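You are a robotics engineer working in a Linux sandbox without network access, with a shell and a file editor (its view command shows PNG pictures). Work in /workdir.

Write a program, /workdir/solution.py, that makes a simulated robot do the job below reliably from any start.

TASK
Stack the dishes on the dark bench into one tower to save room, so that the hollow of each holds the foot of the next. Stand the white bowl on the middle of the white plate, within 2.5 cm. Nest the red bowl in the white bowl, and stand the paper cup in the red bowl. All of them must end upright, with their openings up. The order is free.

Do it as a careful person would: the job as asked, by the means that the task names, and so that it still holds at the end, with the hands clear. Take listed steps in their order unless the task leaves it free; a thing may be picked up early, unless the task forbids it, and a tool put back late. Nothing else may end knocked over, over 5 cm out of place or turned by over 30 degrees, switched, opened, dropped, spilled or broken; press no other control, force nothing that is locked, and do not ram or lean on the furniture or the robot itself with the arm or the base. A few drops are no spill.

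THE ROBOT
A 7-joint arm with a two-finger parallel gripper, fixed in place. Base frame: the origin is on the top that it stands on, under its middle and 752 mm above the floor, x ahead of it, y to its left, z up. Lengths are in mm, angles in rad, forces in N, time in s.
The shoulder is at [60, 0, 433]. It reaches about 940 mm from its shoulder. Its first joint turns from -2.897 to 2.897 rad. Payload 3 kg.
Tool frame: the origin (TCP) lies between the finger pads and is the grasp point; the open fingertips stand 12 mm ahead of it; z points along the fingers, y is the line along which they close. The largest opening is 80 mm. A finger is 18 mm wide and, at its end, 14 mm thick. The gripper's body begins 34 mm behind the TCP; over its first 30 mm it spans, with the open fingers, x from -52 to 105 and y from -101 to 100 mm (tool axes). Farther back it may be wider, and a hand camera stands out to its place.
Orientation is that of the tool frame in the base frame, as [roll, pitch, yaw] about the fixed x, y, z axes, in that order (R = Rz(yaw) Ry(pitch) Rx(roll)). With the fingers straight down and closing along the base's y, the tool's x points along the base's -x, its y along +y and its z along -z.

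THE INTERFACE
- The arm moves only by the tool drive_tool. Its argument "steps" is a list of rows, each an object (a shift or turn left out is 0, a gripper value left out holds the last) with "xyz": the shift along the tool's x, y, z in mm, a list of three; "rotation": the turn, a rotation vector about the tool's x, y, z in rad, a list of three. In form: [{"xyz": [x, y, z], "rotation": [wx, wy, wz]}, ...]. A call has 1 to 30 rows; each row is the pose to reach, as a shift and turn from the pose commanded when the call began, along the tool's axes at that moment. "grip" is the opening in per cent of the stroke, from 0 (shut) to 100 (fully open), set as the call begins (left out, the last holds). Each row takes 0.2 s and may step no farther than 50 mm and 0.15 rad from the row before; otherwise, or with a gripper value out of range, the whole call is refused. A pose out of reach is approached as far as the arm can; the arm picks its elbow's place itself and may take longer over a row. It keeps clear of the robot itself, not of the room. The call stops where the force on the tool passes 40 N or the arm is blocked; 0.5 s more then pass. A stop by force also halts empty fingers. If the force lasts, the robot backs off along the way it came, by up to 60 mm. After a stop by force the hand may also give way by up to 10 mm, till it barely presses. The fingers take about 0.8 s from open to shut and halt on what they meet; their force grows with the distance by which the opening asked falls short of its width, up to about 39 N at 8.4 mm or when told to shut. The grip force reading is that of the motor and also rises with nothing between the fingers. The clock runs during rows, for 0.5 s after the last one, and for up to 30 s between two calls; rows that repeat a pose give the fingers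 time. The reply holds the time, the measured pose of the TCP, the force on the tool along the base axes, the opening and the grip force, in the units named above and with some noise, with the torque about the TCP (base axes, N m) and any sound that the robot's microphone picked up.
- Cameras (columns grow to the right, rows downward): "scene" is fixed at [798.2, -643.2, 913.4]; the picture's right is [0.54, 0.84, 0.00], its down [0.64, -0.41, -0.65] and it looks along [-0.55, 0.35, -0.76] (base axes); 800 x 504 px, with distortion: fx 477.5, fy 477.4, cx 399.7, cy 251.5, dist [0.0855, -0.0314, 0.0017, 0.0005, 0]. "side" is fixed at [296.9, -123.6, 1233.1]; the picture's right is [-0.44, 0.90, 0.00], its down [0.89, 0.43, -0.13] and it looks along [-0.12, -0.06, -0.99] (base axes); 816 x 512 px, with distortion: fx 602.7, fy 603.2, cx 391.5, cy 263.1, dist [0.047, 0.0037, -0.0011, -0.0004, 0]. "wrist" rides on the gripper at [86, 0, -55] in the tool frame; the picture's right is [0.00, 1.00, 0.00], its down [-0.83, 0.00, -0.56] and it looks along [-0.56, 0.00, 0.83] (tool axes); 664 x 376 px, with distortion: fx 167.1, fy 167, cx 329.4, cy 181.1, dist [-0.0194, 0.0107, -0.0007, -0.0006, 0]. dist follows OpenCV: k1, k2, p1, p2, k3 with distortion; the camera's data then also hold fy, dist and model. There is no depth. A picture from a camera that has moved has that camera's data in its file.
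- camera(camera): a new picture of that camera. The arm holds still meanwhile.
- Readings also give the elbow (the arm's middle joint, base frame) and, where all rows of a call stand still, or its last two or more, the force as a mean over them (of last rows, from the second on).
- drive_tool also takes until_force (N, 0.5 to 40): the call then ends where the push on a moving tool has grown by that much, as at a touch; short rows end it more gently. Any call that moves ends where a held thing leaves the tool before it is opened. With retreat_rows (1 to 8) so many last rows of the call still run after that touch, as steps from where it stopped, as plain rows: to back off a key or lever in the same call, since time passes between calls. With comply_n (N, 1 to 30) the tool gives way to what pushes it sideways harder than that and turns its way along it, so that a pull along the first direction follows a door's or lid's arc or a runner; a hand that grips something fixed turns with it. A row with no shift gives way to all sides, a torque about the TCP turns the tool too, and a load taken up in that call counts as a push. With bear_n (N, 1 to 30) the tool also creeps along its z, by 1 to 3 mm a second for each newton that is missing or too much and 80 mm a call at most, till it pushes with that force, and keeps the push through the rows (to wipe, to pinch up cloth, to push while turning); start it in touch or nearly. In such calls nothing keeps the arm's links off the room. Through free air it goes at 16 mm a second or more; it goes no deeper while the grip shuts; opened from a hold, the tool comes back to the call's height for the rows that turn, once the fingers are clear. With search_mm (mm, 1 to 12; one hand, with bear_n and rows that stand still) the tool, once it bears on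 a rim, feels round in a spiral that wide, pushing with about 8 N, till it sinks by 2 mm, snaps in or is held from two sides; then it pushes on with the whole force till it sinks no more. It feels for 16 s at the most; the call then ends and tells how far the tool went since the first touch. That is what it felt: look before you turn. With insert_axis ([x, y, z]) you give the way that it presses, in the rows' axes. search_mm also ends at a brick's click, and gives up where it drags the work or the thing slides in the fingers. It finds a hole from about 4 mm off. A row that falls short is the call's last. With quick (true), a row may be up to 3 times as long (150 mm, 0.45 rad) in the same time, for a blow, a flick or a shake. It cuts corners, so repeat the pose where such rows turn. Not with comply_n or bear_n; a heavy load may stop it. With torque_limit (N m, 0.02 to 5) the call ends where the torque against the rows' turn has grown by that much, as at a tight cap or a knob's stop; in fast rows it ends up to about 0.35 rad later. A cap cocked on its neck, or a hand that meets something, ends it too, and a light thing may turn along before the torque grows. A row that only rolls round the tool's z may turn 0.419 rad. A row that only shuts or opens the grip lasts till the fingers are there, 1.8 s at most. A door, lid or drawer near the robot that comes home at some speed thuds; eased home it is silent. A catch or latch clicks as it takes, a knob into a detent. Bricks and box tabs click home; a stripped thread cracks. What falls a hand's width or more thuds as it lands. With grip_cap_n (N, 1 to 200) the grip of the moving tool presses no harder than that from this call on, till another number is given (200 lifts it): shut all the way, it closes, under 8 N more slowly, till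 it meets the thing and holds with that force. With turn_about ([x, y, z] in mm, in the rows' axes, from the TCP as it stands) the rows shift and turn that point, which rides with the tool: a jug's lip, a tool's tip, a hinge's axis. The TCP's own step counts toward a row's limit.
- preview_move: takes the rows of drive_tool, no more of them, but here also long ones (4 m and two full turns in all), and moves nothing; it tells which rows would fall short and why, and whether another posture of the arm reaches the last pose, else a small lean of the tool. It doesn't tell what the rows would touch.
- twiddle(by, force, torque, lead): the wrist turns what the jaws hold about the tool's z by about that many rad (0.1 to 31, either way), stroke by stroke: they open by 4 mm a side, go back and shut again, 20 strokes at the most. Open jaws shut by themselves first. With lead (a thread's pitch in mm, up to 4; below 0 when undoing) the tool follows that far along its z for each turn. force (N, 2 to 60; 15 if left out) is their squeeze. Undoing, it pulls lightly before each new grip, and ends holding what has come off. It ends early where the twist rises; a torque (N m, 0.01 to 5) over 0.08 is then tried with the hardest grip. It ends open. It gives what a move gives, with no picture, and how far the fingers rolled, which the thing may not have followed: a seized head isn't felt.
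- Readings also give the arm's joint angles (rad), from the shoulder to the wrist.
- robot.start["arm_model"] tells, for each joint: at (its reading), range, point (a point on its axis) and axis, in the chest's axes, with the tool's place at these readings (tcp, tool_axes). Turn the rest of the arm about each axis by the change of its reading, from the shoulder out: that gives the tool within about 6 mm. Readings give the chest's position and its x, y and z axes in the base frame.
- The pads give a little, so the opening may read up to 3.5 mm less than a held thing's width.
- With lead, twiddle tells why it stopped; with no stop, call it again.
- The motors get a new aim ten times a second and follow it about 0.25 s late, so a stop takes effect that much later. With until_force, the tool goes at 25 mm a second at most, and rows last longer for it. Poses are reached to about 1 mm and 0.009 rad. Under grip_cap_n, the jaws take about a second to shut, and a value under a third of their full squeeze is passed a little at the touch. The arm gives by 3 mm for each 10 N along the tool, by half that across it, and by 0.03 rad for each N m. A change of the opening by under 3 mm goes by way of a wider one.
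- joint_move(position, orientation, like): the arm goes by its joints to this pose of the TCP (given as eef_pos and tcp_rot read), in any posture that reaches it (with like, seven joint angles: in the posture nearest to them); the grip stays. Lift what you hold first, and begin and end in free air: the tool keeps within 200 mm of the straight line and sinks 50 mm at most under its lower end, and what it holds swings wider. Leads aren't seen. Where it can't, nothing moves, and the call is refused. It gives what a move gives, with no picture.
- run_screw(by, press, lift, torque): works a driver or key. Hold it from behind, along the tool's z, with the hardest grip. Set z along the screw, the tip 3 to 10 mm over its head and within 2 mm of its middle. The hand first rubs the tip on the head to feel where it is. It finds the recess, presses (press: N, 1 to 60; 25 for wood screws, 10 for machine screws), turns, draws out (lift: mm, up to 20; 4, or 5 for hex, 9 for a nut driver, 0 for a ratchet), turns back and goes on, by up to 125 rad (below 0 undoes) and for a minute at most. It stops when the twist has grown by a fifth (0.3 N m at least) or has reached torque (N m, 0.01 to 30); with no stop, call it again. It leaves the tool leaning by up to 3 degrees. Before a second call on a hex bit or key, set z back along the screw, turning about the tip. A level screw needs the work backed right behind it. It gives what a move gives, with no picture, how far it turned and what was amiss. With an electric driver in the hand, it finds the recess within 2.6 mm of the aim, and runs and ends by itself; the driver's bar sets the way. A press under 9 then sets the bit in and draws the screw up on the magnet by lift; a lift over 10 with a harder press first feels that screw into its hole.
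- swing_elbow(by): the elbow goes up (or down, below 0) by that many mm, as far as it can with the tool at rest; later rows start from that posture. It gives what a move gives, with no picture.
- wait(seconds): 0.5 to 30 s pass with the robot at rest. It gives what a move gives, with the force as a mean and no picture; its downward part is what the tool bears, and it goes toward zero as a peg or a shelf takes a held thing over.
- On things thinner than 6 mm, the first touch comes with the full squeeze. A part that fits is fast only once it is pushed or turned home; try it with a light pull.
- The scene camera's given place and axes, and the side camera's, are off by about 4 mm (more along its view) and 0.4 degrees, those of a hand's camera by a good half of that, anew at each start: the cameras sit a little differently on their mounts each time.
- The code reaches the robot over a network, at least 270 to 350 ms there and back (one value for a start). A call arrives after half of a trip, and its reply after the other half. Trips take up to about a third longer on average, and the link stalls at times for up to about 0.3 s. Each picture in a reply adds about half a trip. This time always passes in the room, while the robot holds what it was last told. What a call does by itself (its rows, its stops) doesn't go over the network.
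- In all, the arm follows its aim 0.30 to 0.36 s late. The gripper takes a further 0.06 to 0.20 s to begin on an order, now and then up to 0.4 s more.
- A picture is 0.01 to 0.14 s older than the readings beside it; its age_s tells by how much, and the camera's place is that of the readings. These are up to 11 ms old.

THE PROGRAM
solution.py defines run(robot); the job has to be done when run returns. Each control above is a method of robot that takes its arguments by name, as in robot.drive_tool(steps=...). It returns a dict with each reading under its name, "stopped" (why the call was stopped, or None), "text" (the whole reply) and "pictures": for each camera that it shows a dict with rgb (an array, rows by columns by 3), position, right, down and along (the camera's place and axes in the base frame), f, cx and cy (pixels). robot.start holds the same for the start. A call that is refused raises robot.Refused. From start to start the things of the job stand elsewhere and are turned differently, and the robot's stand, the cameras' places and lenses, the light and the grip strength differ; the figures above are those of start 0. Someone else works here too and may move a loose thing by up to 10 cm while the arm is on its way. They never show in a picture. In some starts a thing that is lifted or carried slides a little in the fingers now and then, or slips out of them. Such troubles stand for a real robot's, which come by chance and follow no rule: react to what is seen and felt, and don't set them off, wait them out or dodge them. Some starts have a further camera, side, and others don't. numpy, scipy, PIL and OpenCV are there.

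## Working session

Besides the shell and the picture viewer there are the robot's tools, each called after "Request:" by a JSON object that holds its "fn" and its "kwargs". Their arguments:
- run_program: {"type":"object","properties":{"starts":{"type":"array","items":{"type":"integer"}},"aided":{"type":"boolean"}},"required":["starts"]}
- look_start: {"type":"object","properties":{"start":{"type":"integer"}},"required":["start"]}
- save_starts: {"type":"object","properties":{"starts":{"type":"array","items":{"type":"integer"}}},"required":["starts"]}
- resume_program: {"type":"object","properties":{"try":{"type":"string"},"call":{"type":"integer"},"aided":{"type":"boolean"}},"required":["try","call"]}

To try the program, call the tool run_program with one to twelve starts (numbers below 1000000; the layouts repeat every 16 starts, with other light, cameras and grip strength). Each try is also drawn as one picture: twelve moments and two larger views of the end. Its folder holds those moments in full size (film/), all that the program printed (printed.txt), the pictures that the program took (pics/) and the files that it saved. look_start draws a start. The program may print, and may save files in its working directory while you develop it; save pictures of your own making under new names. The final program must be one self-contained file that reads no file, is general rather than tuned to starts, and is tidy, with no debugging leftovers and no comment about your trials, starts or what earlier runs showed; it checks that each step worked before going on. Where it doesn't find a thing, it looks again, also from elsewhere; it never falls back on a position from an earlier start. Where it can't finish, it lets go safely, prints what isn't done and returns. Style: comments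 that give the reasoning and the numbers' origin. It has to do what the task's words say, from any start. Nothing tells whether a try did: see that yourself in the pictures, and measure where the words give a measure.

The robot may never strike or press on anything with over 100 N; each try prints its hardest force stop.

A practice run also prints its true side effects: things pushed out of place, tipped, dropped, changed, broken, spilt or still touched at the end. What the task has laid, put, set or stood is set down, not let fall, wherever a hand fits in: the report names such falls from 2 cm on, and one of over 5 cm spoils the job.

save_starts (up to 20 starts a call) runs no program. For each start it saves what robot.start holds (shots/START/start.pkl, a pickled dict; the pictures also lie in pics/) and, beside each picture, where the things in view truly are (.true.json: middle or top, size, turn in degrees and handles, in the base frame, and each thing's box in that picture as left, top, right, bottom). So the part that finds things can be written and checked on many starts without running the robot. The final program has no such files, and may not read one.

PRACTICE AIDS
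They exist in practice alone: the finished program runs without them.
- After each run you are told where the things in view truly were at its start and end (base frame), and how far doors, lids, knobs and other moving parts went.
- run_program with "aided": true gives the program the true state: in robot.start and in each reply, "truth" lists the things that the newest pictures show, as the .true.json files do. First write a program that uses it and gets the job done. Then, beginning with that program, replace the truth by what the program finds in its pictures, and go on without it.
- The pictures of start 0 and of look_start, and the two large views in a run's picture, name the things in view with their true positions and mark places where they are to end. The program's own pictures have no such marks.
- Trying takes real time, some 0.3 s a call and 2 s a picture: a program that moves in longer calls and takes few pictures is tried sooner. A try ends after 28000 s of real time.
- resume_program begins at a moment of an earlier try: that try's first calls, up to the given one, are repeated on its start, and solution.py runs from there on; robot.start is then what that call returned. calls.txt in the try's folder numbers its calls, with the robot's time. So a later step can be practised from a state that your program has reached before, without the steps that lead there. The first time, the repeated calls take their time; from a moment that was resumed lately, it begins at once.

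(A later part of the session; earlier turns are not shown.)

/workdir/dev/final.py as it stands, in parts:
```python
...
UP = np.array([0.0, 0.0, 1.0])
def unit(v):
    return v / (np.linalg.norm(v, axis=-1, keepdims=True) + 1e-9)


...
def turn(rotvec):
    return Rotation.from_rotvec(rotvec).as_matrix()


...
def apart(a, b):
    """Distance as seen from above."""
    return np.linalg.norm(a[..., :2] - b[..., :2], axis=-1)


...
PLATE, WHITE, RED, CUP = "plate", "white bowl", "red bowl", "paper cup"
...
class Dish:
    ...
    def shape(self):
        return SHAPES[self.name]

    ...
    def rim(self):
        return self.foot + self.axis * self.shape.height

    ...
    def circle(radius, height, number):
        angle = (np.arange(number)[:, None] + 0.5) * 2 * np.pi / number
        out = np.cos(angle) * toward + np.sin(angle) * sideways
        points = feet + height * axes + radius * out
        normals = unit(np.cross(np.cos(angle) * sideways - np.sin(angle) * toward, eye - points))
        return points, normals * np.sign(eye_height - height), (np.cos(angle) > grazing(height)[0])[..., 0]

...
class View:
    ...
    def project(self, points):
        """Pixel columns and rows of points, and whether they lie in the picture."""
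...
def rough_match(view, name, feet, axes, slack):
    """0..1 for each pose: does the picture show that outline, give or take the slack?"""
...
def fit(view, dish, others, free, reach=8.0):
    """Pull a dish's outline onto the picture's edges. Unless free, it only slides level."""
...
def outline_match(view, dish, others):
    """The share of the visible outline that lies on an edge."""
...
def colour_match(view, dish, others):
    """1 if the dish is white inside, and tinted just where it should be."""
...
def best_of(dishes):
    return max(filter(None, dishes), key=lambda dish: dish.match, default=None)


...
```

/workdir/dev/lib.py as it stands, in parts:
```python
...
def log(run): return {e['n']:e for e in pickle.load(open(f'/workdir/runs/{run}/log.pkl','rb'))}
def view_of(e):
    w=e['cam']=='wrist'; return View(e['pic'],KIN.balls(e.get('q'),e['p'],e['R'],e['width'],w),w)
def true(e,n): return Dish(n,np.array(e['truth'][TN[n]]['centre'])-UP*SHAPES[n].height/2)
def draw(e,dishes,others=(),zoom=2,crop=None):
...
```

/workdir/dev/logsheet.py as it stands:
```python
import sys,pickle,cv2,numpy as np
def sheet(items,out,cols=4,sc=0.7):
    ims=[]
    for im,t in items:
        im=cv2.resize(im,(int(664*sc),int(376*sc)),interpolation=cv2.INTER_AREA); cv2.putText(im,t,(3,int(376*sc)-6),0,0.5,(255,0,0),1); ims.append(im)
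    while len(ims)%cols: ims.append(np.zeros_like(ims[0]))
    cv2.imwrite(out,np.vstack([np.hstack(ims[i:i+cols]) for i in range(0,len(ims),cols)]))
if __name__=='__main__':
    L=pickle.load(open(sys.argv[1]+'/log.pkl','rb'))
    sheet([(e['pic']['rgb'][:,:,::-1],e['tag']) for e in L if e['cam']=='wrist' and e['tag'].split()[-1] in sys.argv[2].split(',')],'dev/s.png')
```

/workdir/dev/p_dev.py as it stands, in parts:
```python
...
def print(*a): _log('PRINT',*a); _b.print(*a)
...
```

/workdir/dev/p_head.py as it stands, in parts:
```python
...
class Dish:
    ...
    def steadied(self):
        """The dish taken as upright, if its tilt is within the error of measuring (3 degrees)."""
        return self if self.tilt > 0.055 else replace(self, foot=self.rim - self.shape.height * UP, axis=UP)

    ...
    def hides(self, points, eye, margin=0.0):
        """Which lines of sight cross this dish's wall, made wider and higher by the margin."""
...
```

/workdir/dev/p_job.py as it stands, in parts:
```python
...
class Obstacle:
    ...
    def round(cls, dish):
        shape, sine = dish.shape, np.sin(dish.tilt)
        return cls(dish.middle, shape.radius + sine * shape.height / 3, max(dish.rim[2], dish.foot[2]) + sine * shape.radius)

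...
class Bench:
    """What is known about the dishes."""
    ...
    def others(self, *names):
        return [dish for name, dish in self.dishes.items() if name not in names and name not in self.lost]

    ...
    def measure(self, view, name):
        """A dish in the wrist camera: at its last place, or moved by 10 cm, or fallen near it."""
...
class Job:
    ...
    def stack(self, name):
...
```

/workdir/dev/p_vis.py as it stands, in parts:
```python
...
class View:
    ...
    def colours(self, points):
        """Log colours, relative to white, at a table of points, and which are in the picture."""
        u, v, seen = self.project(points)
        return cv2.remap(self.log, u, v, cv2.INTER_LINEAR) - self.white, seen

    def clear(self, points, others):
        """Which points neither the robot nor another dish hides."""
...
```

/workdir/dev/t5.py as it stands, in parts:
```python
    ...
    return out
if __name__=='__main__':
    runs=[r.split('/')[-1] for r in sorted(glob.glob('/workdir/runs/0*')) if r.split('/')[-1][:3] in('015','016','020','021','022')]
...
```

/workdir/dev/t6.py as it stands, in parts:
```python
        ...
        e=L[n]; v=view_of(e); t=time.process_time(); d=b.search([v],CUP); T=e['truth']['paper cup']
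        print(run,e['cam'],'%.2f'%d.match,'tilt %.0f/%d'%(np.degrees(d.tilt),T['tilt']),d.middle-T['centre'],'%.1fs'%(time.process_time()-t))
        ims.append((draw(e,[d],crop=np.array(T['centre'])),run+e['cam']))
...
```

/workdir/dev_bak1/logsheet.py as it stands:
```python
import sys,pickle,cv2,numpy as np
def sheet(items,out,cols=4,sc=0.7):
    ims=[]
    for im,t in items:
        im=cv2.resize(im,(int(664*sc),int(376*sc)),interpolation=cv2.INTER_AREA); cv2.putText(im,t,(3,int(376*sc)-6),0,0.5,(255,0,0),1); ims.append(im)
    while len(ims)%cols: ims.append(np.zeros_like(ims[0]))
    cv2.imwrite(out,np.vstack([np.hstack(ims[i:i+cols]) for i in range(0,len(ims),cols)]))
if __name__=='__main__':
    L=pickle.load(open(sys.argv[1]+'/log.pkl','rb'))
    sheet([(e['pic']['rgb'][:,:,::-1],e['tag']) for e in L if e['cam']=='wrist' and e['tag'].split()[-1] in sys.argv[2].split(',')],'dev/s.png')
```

Request:
{"fn": "run_program", "kwargs": {"starts": [220,221,222,223,224,225,226,227,228,229,230,231], "aided": true}}

```text
start 220: the program ran to its end; ended at 197 s after 87 calls; force stops 0; side effects: none; picture: runs/031_start220/film.png
truly, at the start (base frame, mm): basting bowl middle [258.0, 540.0, 34.0], turned -73.0 degrees; serving plate middle [315.0, 181.0, 13.0], turned -12.0 degrees; dip bowl middle [424.0, -89.0, 34.0], turned -39.0 degrees; paper cup middle [191.0, -185.0, 56.0], turned 19.0 degrees
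truly, at the end (base frame, mm): basting bowl middle [315.0, 178.0, 39.0], turned -112.0 degrees; serving plate middle [315.0, 181.0, 13.0], turned -12.0 degrees; dip bowl middle [315.0, 177.0, 64.0], turned 10.0 degrees; paper cup middle [316.0, 176.0, 94.0], turned -82.0 degrees
DROP paper cup 110
Setback: the paper cup slipped out of the fingers.
Setback: a move ended early (out of reach).
Done: plate, white bowl, red bowl and paper cup stand in one tower.

start 221: the program ran to its end; ended at 228 s after 94 calls; force stops 0; side effects: none; picture: runs/031_start221/film.png
truly, at the start (base frame, mm): basting bowl middle [18.0, -481.0, 34.0], turned 176.0 degrees; serving plate middle [224.0, -241.0, 13.0], turned -81.0 degrees; dip bowl middle [53.0, 312.0, 34.0], turned 38.0 degrees; paper cup middle [363.0, 129.0, 56.0], turned -76.0 degrees; stained sheet pan middle [742.0, -108.0, 13.0], turned 91.0 degrees
truly, at the end (base frame, mm): basting bowl middle [226.0, -241.0, 39.0], turned -146.0 degrees; serving plate middle [224.0, -241.0, 13.0], turned -81.0 degrees; dip bowl middle [226.0, -241.0, 64.0], turned -113.0 degrees; paper cup middle [227.0, -241.0, 94.0], turned -116.0 degrees; lifting hook middle [418.0, -578.0, 7.0], turned -94.0 degrees
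truly, parts that move: yellow lighter trigger slides from 0 (shut) to 9 (open) mm: -0 at the start, -0 to -0 on the way, -0 at the end
DROP paper cup 140
Setback: the paper cup slipped out of the fingers.
Setback: the plate isn't where it was.
Done: plate, white bowl, red bowl and paper cup stand in one tower.

start 222: the program ran to its end; ended at 136 s after 69 calls; force stops 0; side effects: none; picture: runs/031_start222/film.png
truly, at the start (base frame, mm): basting bowl middle [400.0, 49.0, 34.0], turned -74.0 degrees; serving plate middle [535.0, 295.0, 13.0], turned 53.0 degrees; dip bowl middle [683.0, 609.0, 34.0], turned 46.0 degrees; paper cup middle [750.0, 119.0, 56.0], turned -148.0 degrees; lifting hook middle [382.0, -280.0, 7.0], turned -139.0 degrees
truly, at the end (base frame, mm): basting bowl middle [536.0, 296.0, 39.0], turned -52.0 degrees; serving plate middle [535.0, 295.0, 13.0], turned 53.0 degrees; dip bowl middle [538.0, 297.0, 64.0], turned 39.0 degrees; paper cup middle [537.0, 294.0, 94.0], turned -122.0 degrees
truly, parts that move: yellow lighter trigger slides from 0 (shut) to 9 (open) mm: -0 at the start, -0 to -0 on the way, -0 at the end
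DROP paper cup 140
Setback: the paper cup slipped out of the fingers.
Done: plate, white bowl, red bowl and paper cup stand in one tower.

start 223: the program ran to its end; ended at 282 s after 84 calls; force stops 0; side effects: none; picture: runs/031_start223/film.png
truly, at the start (base frame, mm): basting bowl middle [189.0, -406.0, 34.0], turned 114.0 degrees; serving plate middle [358.0, -83.0, 13.0], turned -28.0 degrees; dip bowl middle [102.0, 372.0, 34.0], turned -23.0 degrees; paper cup middle [396.0, 194.0, 56.0], turned -166.0 degrees; lifting hook middle [468.0, -528.0, 7.0], turned -94.0 degrees; frying pot middle [788.0, -428.0, 194.0], turned 93.0 degrees
truly, at the end (base frame, mm): basting bowl middle [359.0, -83.0, 39.0], turned 164.0 degrees; serving plate middle [358.0, -83.0, 13.0], turned -28.0 degrees; dip bowl middle [360.0, -82.0, 64.0], turned -124.0 degrees; paper cup middle [362.0, -84.0, 94.0], turned 156.0 degrees
truly, parts that move: yellow lighter trigger slides from 0 (shut) to 9 (open) mm: -0 at the start, -0 to -0 on the way, -0 at the end
DROP paper cup 50
Setback: the paper cup slipped out of the fingers.
Setback: the paper cup isn't where it was.
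Done: plate, white bowl, red bowl and paper cup stand in one tower.

start 224: the program ran to its end; ended at 190 s after 72 calls; force stops 0; side effects: none; picture: runs/031_start224/film.png
truly, at the start (base frame, mm): basting bowl middle [277.0, 105.0, 34.0], turned 10.0 degrees; serving plate middle [101.0, -313.0, 13.0], turned -40.0 degrees; dip bowl middle [296.0, -630.0, 34.0], turned -141.0 degrees; paper cup middle [97.0, -630.0, 56.0], turned -72.0 degrees
truly, at the end (base frame, mm): basting bowl middle [104.0, -311.0, 39.0], turned -90.0 degrees; serving plate middle [101.0, -313.0, 13.0], turned -40.0 degrees; dip bowl middle [102.0, -311.0, 64.0], turned -147.0 degrees; paper cup middle [102.0, -312.0, 94.0], turned -69.0 degrees
truly, parts that move: yellow lighter trigger slides from 0 (shut) to 9 (open) mm: -0 at the start, -0 to -0 on the way, -0 at the end
DROP paper cup 140
Setback: the paper cup slipped out of the fingers.
Done: plate, white bowl, red bowl and paper cup stand in one tower.

start 225: the program ran to its end; ended at 505 s after 177 calls; force stops 0; side effects: none; picture: runs/031_start225/film.png
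truly, at the start (base frame, mm): basting bowl middle [180.0, 360.0, 34.0], turned -53.0 degrees; serving plate middle [440.0, 34.0, 13.0], turned 139.0 degrees; dip bowl middle [569.0, -201.0, 34.0], turned -63.0 degrees; paper cup middle [335.0, -145.0, 56.0], turned -140.0 degrees
truly, at the end (base frame, mm): basting bowl middle [440.0, 33.0, 39.0], turned -138.0 degrees; serving plate middle [439.0, 31.0, 13.0], turned 138.0 degrees; dip bowl middle [439.0, 33.0, 64.0], turned -53.0 degrees; paper cup middle [440.0, 31.0, 94.0], turned -113.0 degrees
truly, parts that move: yellow lighter trigger slides from 0 (shut) to 9 (open) mm: -0 at the start, -0 to -0 on the way, -0 at the end
DROP paper cup 50
Setback: the paper cup slipped out of the fingers.
Setback: the paper cup isn't where it was.
Setback: a finger met something at the paper cup.
Setback: a finger met something at the paper cup.
Setback: the red bowl doesn't stand right.
Setback: the white bowl isn't where it was.
Done: plate, white bowl, red bowl and paper cup stand in one tower.

start 226: the program ran to its end; ended at 152 s after 69 calls; force stops 0; side effects: none; picture: runs/031_start226/film.png
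truly, at the start (base frame, mm): basting bowl middle [306.0, 157.0, 34.0], turned 9.0 degrees; serving plate middle [399.0, 448.0, 13.0], turned 122.0 degrees; dip bowl middle [649.0, 662.0, 34.0], turned -60.0 degrees; paper cup middle [705.0, 378.0, 56.0], turned 162.0 degrees
truly, at the end (base frame, mm): basting bowl middle [399.0, 448.0, 39.0], turned 21.0 degrees; serving plate middle [399.0, 448.0, 13.0], turned 122.0 degrees; dip bowl middle [398.0, 450.0, 64.0], turned -42.0 degrees; paper cup middle [397.0, 452.0, 94.0], turned -174.0 degrees
truly, parts that move: yellow lighter trigger slides from 0 (shut) to 9 (open) mm: -0 at the start, -0 to -0 on the way, -0 at the end
DROP paper cup 140
Setback: the paper cup slipped out of the fingers.
Done: plate, white bowl, red bowl and paper cup stand in one tower.

start 227: the program ran to its end; ended at 1290 s after 209 calls; force stops 0; side effects: none; picture: runs/031_start227/film.png
truly, at the start (base frame, mm): basting bowl middle [371.0, 280.0, 34.0], turned 30.0 degrees; serving plate middle [325.0, -198.0, 13.0], turned -169.0 degrees; dip bowl middle [391.0, -463.0, 34.0], turned -27.0 degrees; paper cup middle [37.0, -354.0, 56.0], turned -129.0 degrees
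truly, at the end (base frame, mm): basting bowl middle [326.0, -200.0, 39.0], turned -52.0 degrees; serving plate middle [325.0, -198.0, 13.0], turned -169.0 degrees; dip bowl middle [323.0, -202.0, 64.0], turned -9.0 degrees; paper cup middle [320.0, -204.0, 97.0], turned -73.0 degrees
truly, parts that move: yellow lighter trigger slides from 0 (shut) to 9 (open) mm: -0 at the start, -0 to -0 on the way, -0 at the end
DROP paper cup 50
Setback: the paper cup slipped out of the fingers.
Setback: the paper cup isn't where it was.
Setback: the paper cup isn't where it was.
Setback: the paper cup isn't where it was.
Setback: the paper cup isn't where it was.
Setback: the hand can't get at the paper cup.
Setback: the hand can't get at the paper cup.
Setback: the paper cup isn't where it was.
Setback: the paper cup isn't where it was.
Setback: the paper cup isn't where it was.
Setback: the paper cup isn't where it was.
Setback: the paper cup isn't where it was.
Setback: the paper cup isn't where it was.
Setback: the paper cup isn't where it was.
Setback: the paper cup isn't where it was.
Setback: the paper cup isn't where it was.
Setback: the paper cup isn't where it was.
Setback: the paper cup isn't where it was.
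Setback: the paper cup isn't where it was.
Setback: the paper cup isn't where it was.
Setback: the paper cup isn't where it was.
Setback: the paper cup isn't where it was.
Not done: not stacked or not confirmed: paper cup

start 228: the program ran to its end; ended at 207 s after 73 calls; force stops 0; side effects: none; picture: runs/031_start228/film.png
truly, at the start (base frame, mm): basting bowl middle [59.0, 511.0, 34.0], turned -94.0 degrees; serving plate middle [336.0, 195.0, 13.0], turned -1.0 degrees; dip bowl middle [625.0, -49.0, 34.0], turned -161.0 degrees; paper cup middle [390.0, -177.0, 56.0], turned 31.0 degrees
truly, at the end (base frame, mm): basting bowl middle [340.0, 190.0, 39.0], turned -154.0 degrees; serving plate middle [336.0, 195.0, 13.0], turned -1.0 degrees; dip bowl middle [340.0, 194.0, 64.0], turned -116.0 degrees; paper cup middle [338.0, 192.0, 95.0], turned 113.0 degrees
truly, parts that move: yellow lighter trigger slides from 0 (shut) to 9 (open) mm: -0 at the start, -0 to -0 on the way, -0 at the end
DROP paper cup 25
Setback: the paper cup slipped out of the fingers.
Done: plate, white bowl, red bowl and paper cup stand in one tower.

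start 229: the program ran to its end; ended at 212 s after 92 calls; force stops 0; side effects: none; picture: runs/031_start229/film.png
truly, at the start (base frame, mm): basting bowl middle [57.0, 363.0, 34.0], turned 117.0 degrees; serving plate middle [318.0, 78.0, 13.0], turned -24.0 degrees; dip bowl middle [433.0, -308.0, 34.0], turned -42.0 degrees; paper cup middle [168.0, -306.0, 56.0], turned -20.0 degrees
truly, at the end (base frame, mm): basting bowl middle [318.0, 75.0, 39.0], turned 41.0 degrees; serving plate middle [318.0, 78.0, 13.0], turned -24.0 degrees; dip bowl middle [314.0, 74.0, 64.0], turned 13.0 degrees; paper cup middle [314.0, 74.0, 94.0], turned -149.0 degrees
truly, parts that move: yellow lighter trigger slides from 0 (shut) to 9 (open) mm: -0 at the start, -0 to -0 on the way, -0 at the end
DROP paper cup 80
Setback: the paper cup slipped out of the fingers.
Setback: the plate isn't where it was.
Done: plate, white bowl, red bowl and paper cup stand in one tower.

start 230: the program ran to its end; ended at 837 s after 144 calls; force stops 0; side effects: none; picture: runs/031_start230/film.png
truly, at the start (base frame, mm): basting bowl middle [641.0, 341.0, 34.0], turned -25.0 degrees; serving plate middle [511.0, 106.0, 13.0], turned 63.0 degrees; dip bowl middle [208.0, -249.0, 34.0], turned -148.0 degrees; paper cup middle [293.0, 304.0, 56.0], turned -8.0 degrees
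truly, at the end (base frame, mm): basting bowl middle [504.0, 100.0, 39.0], turned -46.0 degrees; serving plate middle [511.0, 106.0, 13.0], turned 63.0 degrees; dip bowl middle [502.0, 100.0, 64.0], turned -78.0 degrees; paper cup middle [501.0, 102.0, 94.0], turned -39.0 degrees
DROP paper cup 25
Setback: the paper cup slipped out of the fingers.
Setback: the paper cup isn't where it was.
Setback: the paper cup isn't where it was.
Setback: the paper cup isn't where it was.
Setback: the paper cup isn't where it was.
Setback: the paper cup isn't where it was.
Setback: the paper cup isn't where it was.
Setback: the paper cup isn't where it was.
Setback: the paper cup isn't where it was.
Setback: the paper cup isn't where it was.
Setback: the paper cup isn't where it was.
Setback: the paper cup isn't where it was.
Setback: the paper cup doesn't keep still.
Done: plate, white bowl, red bowl and paper cup stand in one tower.

start 231: the program ran to its end; ended at 216 s after 86 calls; force stops 0; side effects: none; picture: runs/031_start231/film.png
truly, at the start (base frame, mm): basting bowl middle [189.0, -242.0, 34.0], turned -165.0 degrees; serving plate middle [530.0, -343.0, 13.0], turned -46.0 degrees; dip bowl middle [724.0, -571.0, 34.0], turned 1.0 degrees; paper cup middle [236.0, -592.0, 56.0], turned -79.0 degrees
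truly, at the end (base frame, mm): basting bowl middle [530.0, -342.0, 39.0], turned -136.0 degrees; serving plate middle [530.0, -343.0, 13.0], turned -46.0 degrees; dip bowl middle [533.0, -343.0, 64.0], turned -9.0 degrees; paper cup middle [533.0, -345.0, 94.0], turned 43.0 degrees
truly, parts that move: yellow lighter trigger slides from 0 (shut) to 9 (open) mm: -0 at the start, -0 to -0 on the way, -0 at the end
DROP paper cup 50
Setback: the paper cup slipped out of the fingers.
Setback: the plate isn't where it was.
Done: plate, white bowl, red bowl and paper cup stand in one tower.
```

```bash
cd /workdir && cat > dev/t8.py <<'E'
from lib import *
import sys,os
ims=[]
for d in sorted(glob.glob('/workdir/runs/'+sys.argv[1])):
    run=os.path.basename(d); L=log(run); txt=open(d+'/log.txt').read().split('\n')
    k=[i for i,l in enumerate(txt) if 'DROP' in l][0]
    n=[int(l.split()[0]) for l in txt[k:] if 'PIC scene' in l][0]
    e=L[n]; T=e['truth']; c=np.array(T['paper cup']['centre']); p=np.array(T['serving plate']['centre'])
    print(run,txt[k][6:],'n',n,'cup off plate centre %.0f z %.0f tilt %d'%(apart(c,p),c[2],T['paper cup']['tilt']))
    v=view_of(e); im=cv2.resize(e['pic']['rgb'][:,:,::-1],None,fx=2,fy=2); u,w,_=v.project(((c+p)/2)[None]); x=int(np.clip(u[0]*2-160,0,im.shape[1]-320)); y=int(np.clip(w[0]*2-140,0,im.shape[0]-260))
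    ims.append((np.ascontiguousarray(im[y:y+260,x:x+320]),run[-3:]))
sheet(ims,'/workdir/dev/s.png',cols=4,sc=1)
E
cd dev && python t8.py '031_*'
```

```text
031_start220 DROP paper cup 110 n 51 cup off plate centre 205 z 37 tilt 82
031_start221 DROP paper cup 140 n 54 cup off plate centre 242 z 37 tilt 82
031_start222 DROP paper cup 140 n 50 cup off plate centre 168 z 56 tilt 0
031_start223 DROP paper cup 50 n 51 cup off plate centre 5 z 96 tilt 51
031_start224 DROP paper cup 140 n 52 cup off plate centre 164 z 56 tilt 0
031_start225 DROP paper cup 50 n 52 cup off plate centre 73 z 154 tilt 0
031_start226 DROP paper cup 140 n 50 cup off plate centre 167 z 56 tilt 0
031_start227 DROP paper cup 50 n 51 cup off plate centre 8 z 97 tilt 60
031_start228 DROP paper cup 25 n 51 cup off plate centre 10 z 96 tilt 57
031_start229 DROP paper cup 80 n 52 cup off plate centre 197 z 37 tilt 82
031_start230 DROP paper cup 25 n 52 cup off plate centre 2 z 95 tilt 52
031_start231 DROP paper cup 50 n 51 cup off plate centre 191 z 37 tilt 83
```

View /workdir/dev/s.png

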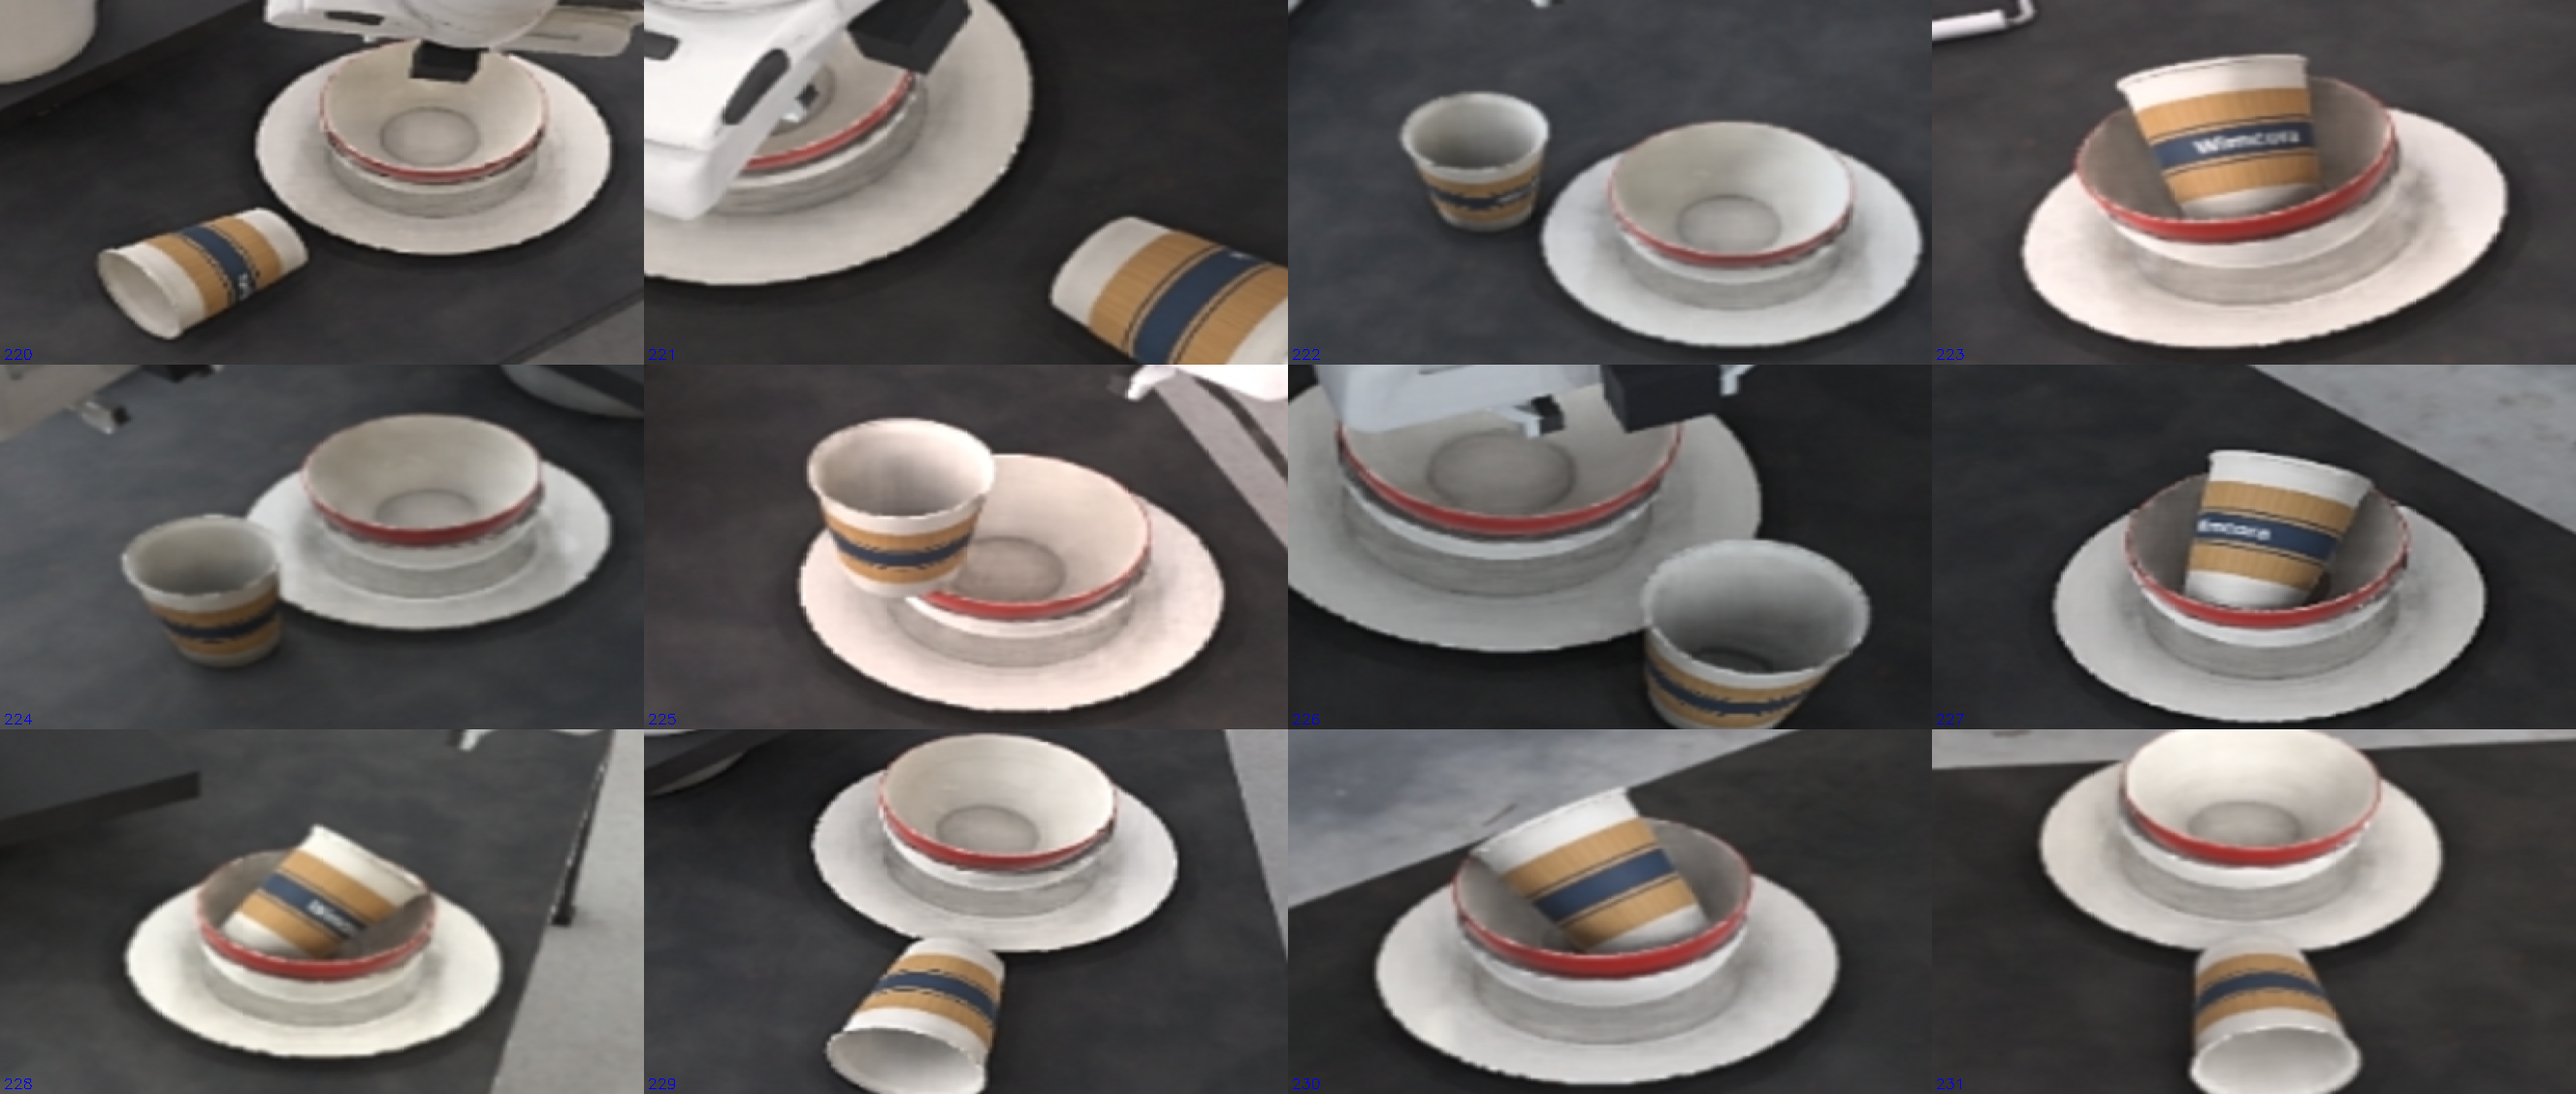

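```bash
cd /workdir && cat > dev/t9.py <<'E'
from lib import *
import time,sys
np.set_printoptions(precision=1,suppress=True)
def bench_of(e):
    b=Bench(); b.dishes={k:Dish(k,*v) for k,v in e['dishes'].items()}; b.tower=list(e['tower']); b.lost=set(e['lost']); return b
def truecup(e,v,b):
    T=e['truth']['paper cup']; c=np.array(T['centre'],float); t=np.radians(T['tilt']); out=[]
    for h in np.arange(0,6.28,0.2):
        ax=turn([t*np.cos(h),t*np.sin(h),0])@UP; d=Dish(CUP,c-56*ax,ax); out.append(replace(d,match=outline_match(v,d,b.others(CUP))))
    return best_of(out)
if __name__=='__main__':
  ims=[]
  for run,n0,cnt in(('031_start227',51,5),('031_start230',52,4),('031_start223',51,3)):
    L=log(run); ns=[n for n in L if n>=n0 and L[n]['cam']=='wrist' and L[n]['truth']['paper cup']['tilt']>40][:cnt]
    for n in ns:
        e=L[n]; b=bench_of(e); v=view_of(e); t=time.process_time(); d=b.measure(v,CUP); dt=time.process_time()-t; T=e['truth']['paper cup']
        tr=truecup(e,v,b); f=fit(v,tr,b.others(CUP),True)
        print(run,e['tag'],'%.2f'%d.match,'tilt %.0f/%d'%(np.degrees(d.tilt),T['tilt']),d.middle-T['centre'],'%.1fs'%dt,'| from truth %.2f (o %.2f c %.2f)'%(f.match,outline_match(v,f,b.others(CUP)),colour_match(v,f,b.others(CUP))),f.middle-T['centre'],'rough %.2f vs %.2f'%tuple(rough_match(v,CUP,np.array([f.foot,d.foot]),np.array([f.axis,d.axis]),5.0)))
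        ims.append((draw(e,[f,d],zoom=3,crop=np.array(T['centre'])),run[-3:]+' '+e['tag']))
  sheet(ims,'/workdir/dev/s.png',cols=3,sc=0.8)
E
cd dev && python t9.py
```

```text
031_start227 53 survey 0.70 tilt 45/60 [ -6.    6.5 -25.2] 16.0s | from truth 0.79 (o 0.79 c 1.00) [-0.6 -0.3  1.8] rough 0.41 vs 0.49
031_start227 57 inspect 0.39 tilt 26/60 [71.1 66.3  3.9] 12.0s | from truth 0.37 (o 0.69 c 0.53) [-2.  -3.  -4.9] rough 0.24 vs 0.35
031_start227 62 survey 0.23 tilt 30/60 [ 74.4   8.9 -32.2] 15.7s | from truth 0.43 (o 0.66 c 0.66) [-1.6  0.5  0.8] rough 0.30 vs 0.45
031_start227 64 inspect 0.26 tilt 0/60 [ 36.3  10.3 -28. ] 17.2s | from truth 0.64 (o 0.74 c 0.87) [-0.9  0.6  2.7] rough 0.33 vs 0.26
031_start227 69 survey 0.32 tilt 25/60 [71.6 24.5  7.4] 17.6s | from truth 0.66 (o 0.76 c 0.88) [0.1 0.  4.9] rough 0.36 vs 0.44
031_start230 54 survey 0.74 tilt 65/52 [ -3.9  -1.7 -21. ] 14.1s | from truth 0.80 (o 0.80 c 1.00) [ -2.5   0.3 -10.1] rough 0.47 vs 0.49
031_start230 57 inspect 0.46 tilt 73/52 [  2.6 -19.4 -15.7] 16.5s | from truth 0.44 (o 0.60 c 0.73) [-1.5 -1.4 -1.8] rough 0.38 vs 0.22
031_start230 60 survey 0.51 tilt 57/52 [10.5 25.3 -2.5] 13.6s | from truth 0.42 (o 0.59 c 0.71) [-3.3  5.7 -2.3] rough 0.35 vs 0.42
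031_start230 62 inspect 0.49 tilt 74/52 [ 11.4 -70.1 -39.7] 8.8s | from truth 0.30 (o 0.39 c 0.77) [-2.5  1.9  0.3] rough 0.27 vs 0.44
031_start223 53 survey 0.69 tilt 16/51 [-18.7 -37.1 -22.8] 12.5s | from truth 0.76 (o 0.76 c 1.00) [ 1.6  3.3 -2.9] rough 0.45 vs 0.51
031_start223 56 inspect 0.71 tilt 63/51 [ 8.8  8.1 -0.4] 12.2s | from truth 0.80 (o 0.88 c 0.90) [-0.1  1.9  1.2] rough 0.62 vs 0.39
031_start223 58 inspect 0.76 tilt 59/51 [ 0.4 12.1  3.1] 1.3s | from truth 0.81 (o 0.90 c 0.90) [-2.6  3.4 -2.4] rough 0.57 vs 0.57
```

View /workdir/dev/s.png

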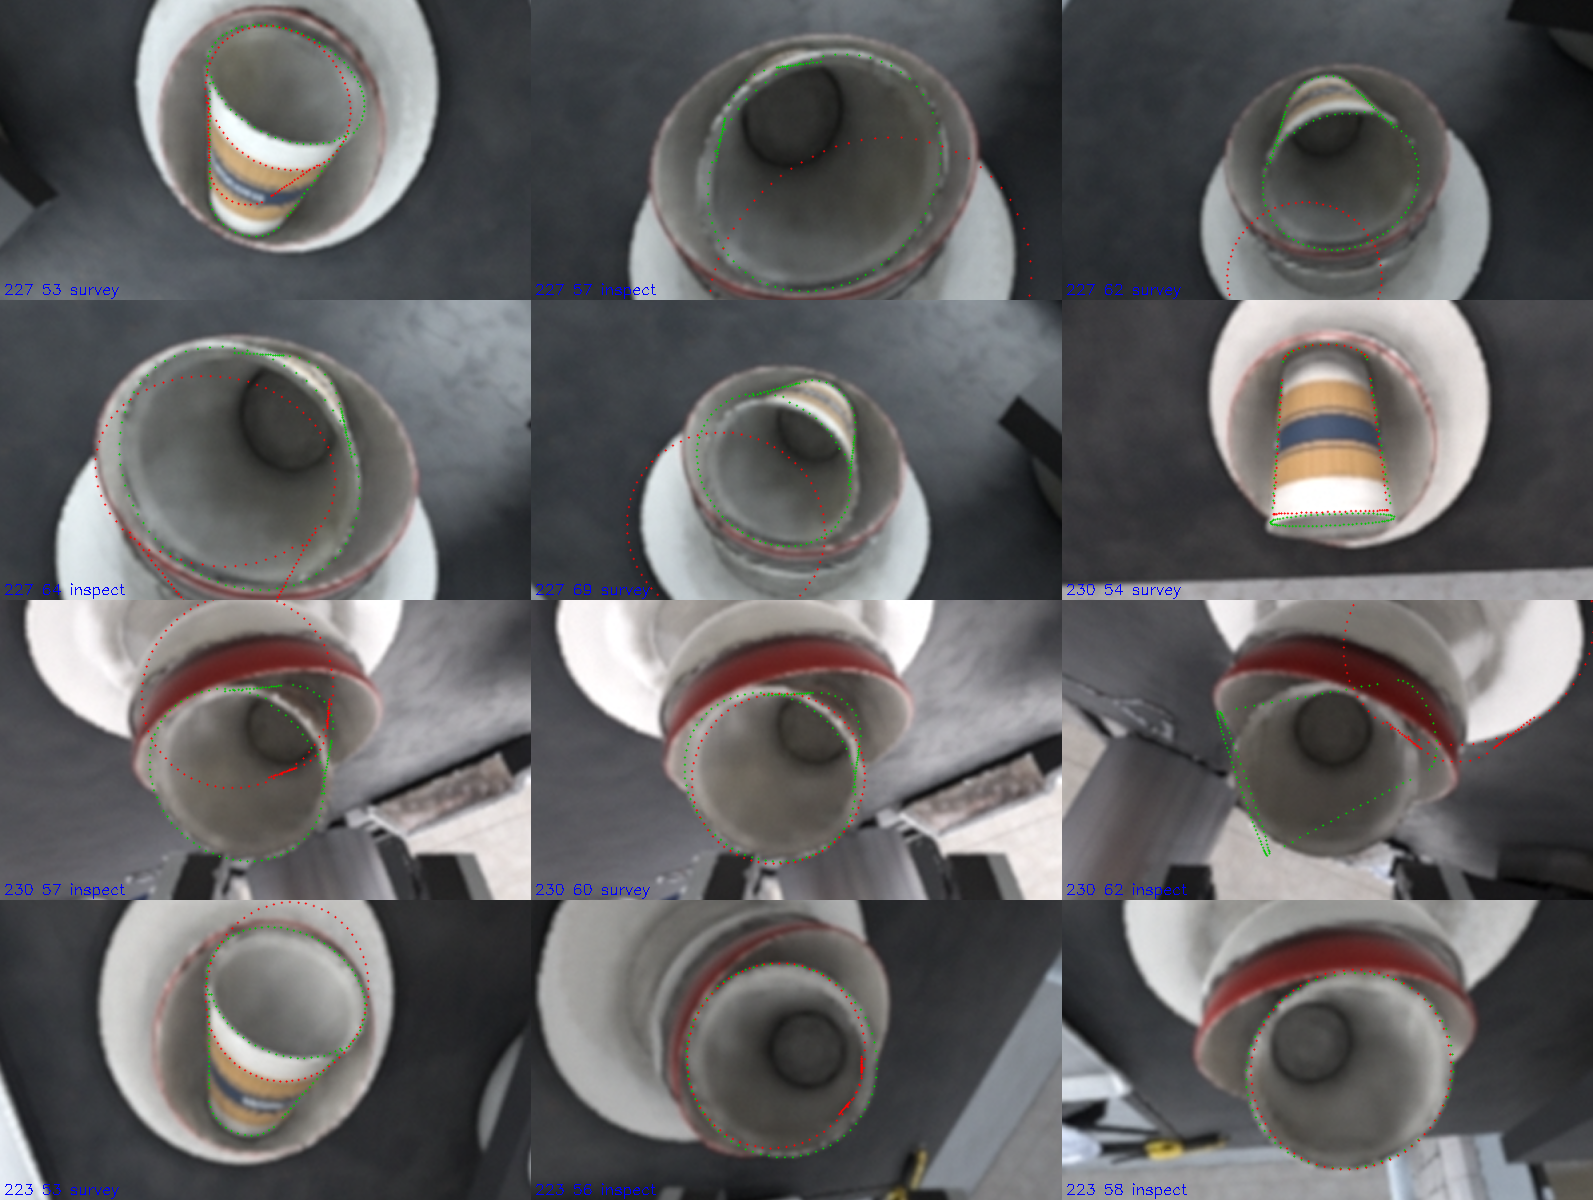

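```bash
cd /workdir/dev && cp p_head.py /tmp/p_head0.py && cp p_vis.py /tmp/p_vis0.py && cat > t10.py <<'E'
from lib import *
from t9 import bench_of
import os
# radius and height of the cup's inner crease, from upright cups in the wrist camera
acc={}
for d in sorted(glob.glob('/workdir/runs/030_*')):
    L=log(os.path.basename(d))
    for e in L.values():
        if e['cam']!='wrist' or 'inspect' not in e['tag'] or len(e['tower'])!=3: continue
        v=view_of(e); c=fit(v,true(e,CUP),[],True)
        if c.match<0.8: continue
        c=c.steadied()
        for h in range(0,22,2):
            for r in np.arange(24,34,0.5):
                a=np.arange(48)*np.pi/24; o=np.stack([np.cos(a),np.sin(a),0*a],1); P=c.foot+h*UP+r*o
                ok=~c.hides(P,v.eye)&v.project(P)[2]&v.clear(P,[])
                if ok.sum()<10: continue
                g=lambda k: v.colours((P+k*o)[None,ok])[0].mean(-1)[0]
                acc.setdefault((h,r),[]).append(np.mean(np.minimum(g(3),g(-3))-g(0)))
print(sorted(((round(float(np.mean(x)),3),k[0],float(k[1]),len(x)) for k,x in acc.items() if len(x)>5),reverse=True)[:12])
E
python t10.py
```

```text
[(0.063, 0, 33.5, 27), (0.055, 2, 33.5, 27), (0.05, 0, 33.0, 27), (0.018, 4, 33.5, 27), (0.018, 2, 33.0, 27), (0.017, 6, 26.5, 17), (0.017, 4, 27.0, 17), (0.015, 8, 26.0, 17), (0.015, 4, 27.5, 17), (0.014, 10, 25.0, 17), (0.013, 8, 25.5, 17), (0.013, 2, 28.0, 17)]
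```

```bash
cd /workdir/dev && cat > t11.py <<'E'
from lib import *
import os
ims=[]
for run,sel in(('030_start348',None),('030_start353',None),('031_start223',(56,58)),('031_start227',(57,64))):
    L=log(run)
    for e in L.values():
        if e['cam']!='wrist': continue
        if sel is None and ('inspect' not in e['tag'] or len(e['tower'])!=3): continue
        if sel and e['n'] not in sel: continue
        v=view_of(e)
        if sel:
            from t9 import truecup,bench_of
            b=bench_of(e); c=fit(v,truecup(e,v,b),b.others(CUP),True)
        else: c=fit(v,true(e,CUP),[],True).steadied()
        im=draw(e,[c],zoom=4); x=unit(np.cross(c.axis,[1,0,0.])); o=turn(np.outer(np.arange(24)*np.pi/12,c.axis))@x
        u,w,_=v.project(c.foot+6*c.axis+26.5*o)
        for a,b_ in zip(u,w): cv2.circle(im,(int((a+.5)*4),int((b_+.5)*4)),1,(0,0,255),-1)
        u,w,_=v.project(c.rim[None]); X=int(np.clip(u[0]*4-260,0,im.shape[1]-520)); Y=int(np.clip(w[0]*4-260,0,im.shape[0]-520))
        ims.append((np.ascontiguousarray(im[Y:Y+520,X:X+520]),run[-3:]+' '+e['tag']))
from logsheet import sheet
H=[cv2.resize(i,(380,380)) for i,_ in ims[:8]]
cv2.imwrite('/workdir/dev/s.png',np.vstack([np.hstack(H[:4]),np.hstack(H[4:8])]))
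E
python t11.py
```

```text
(no output)
```

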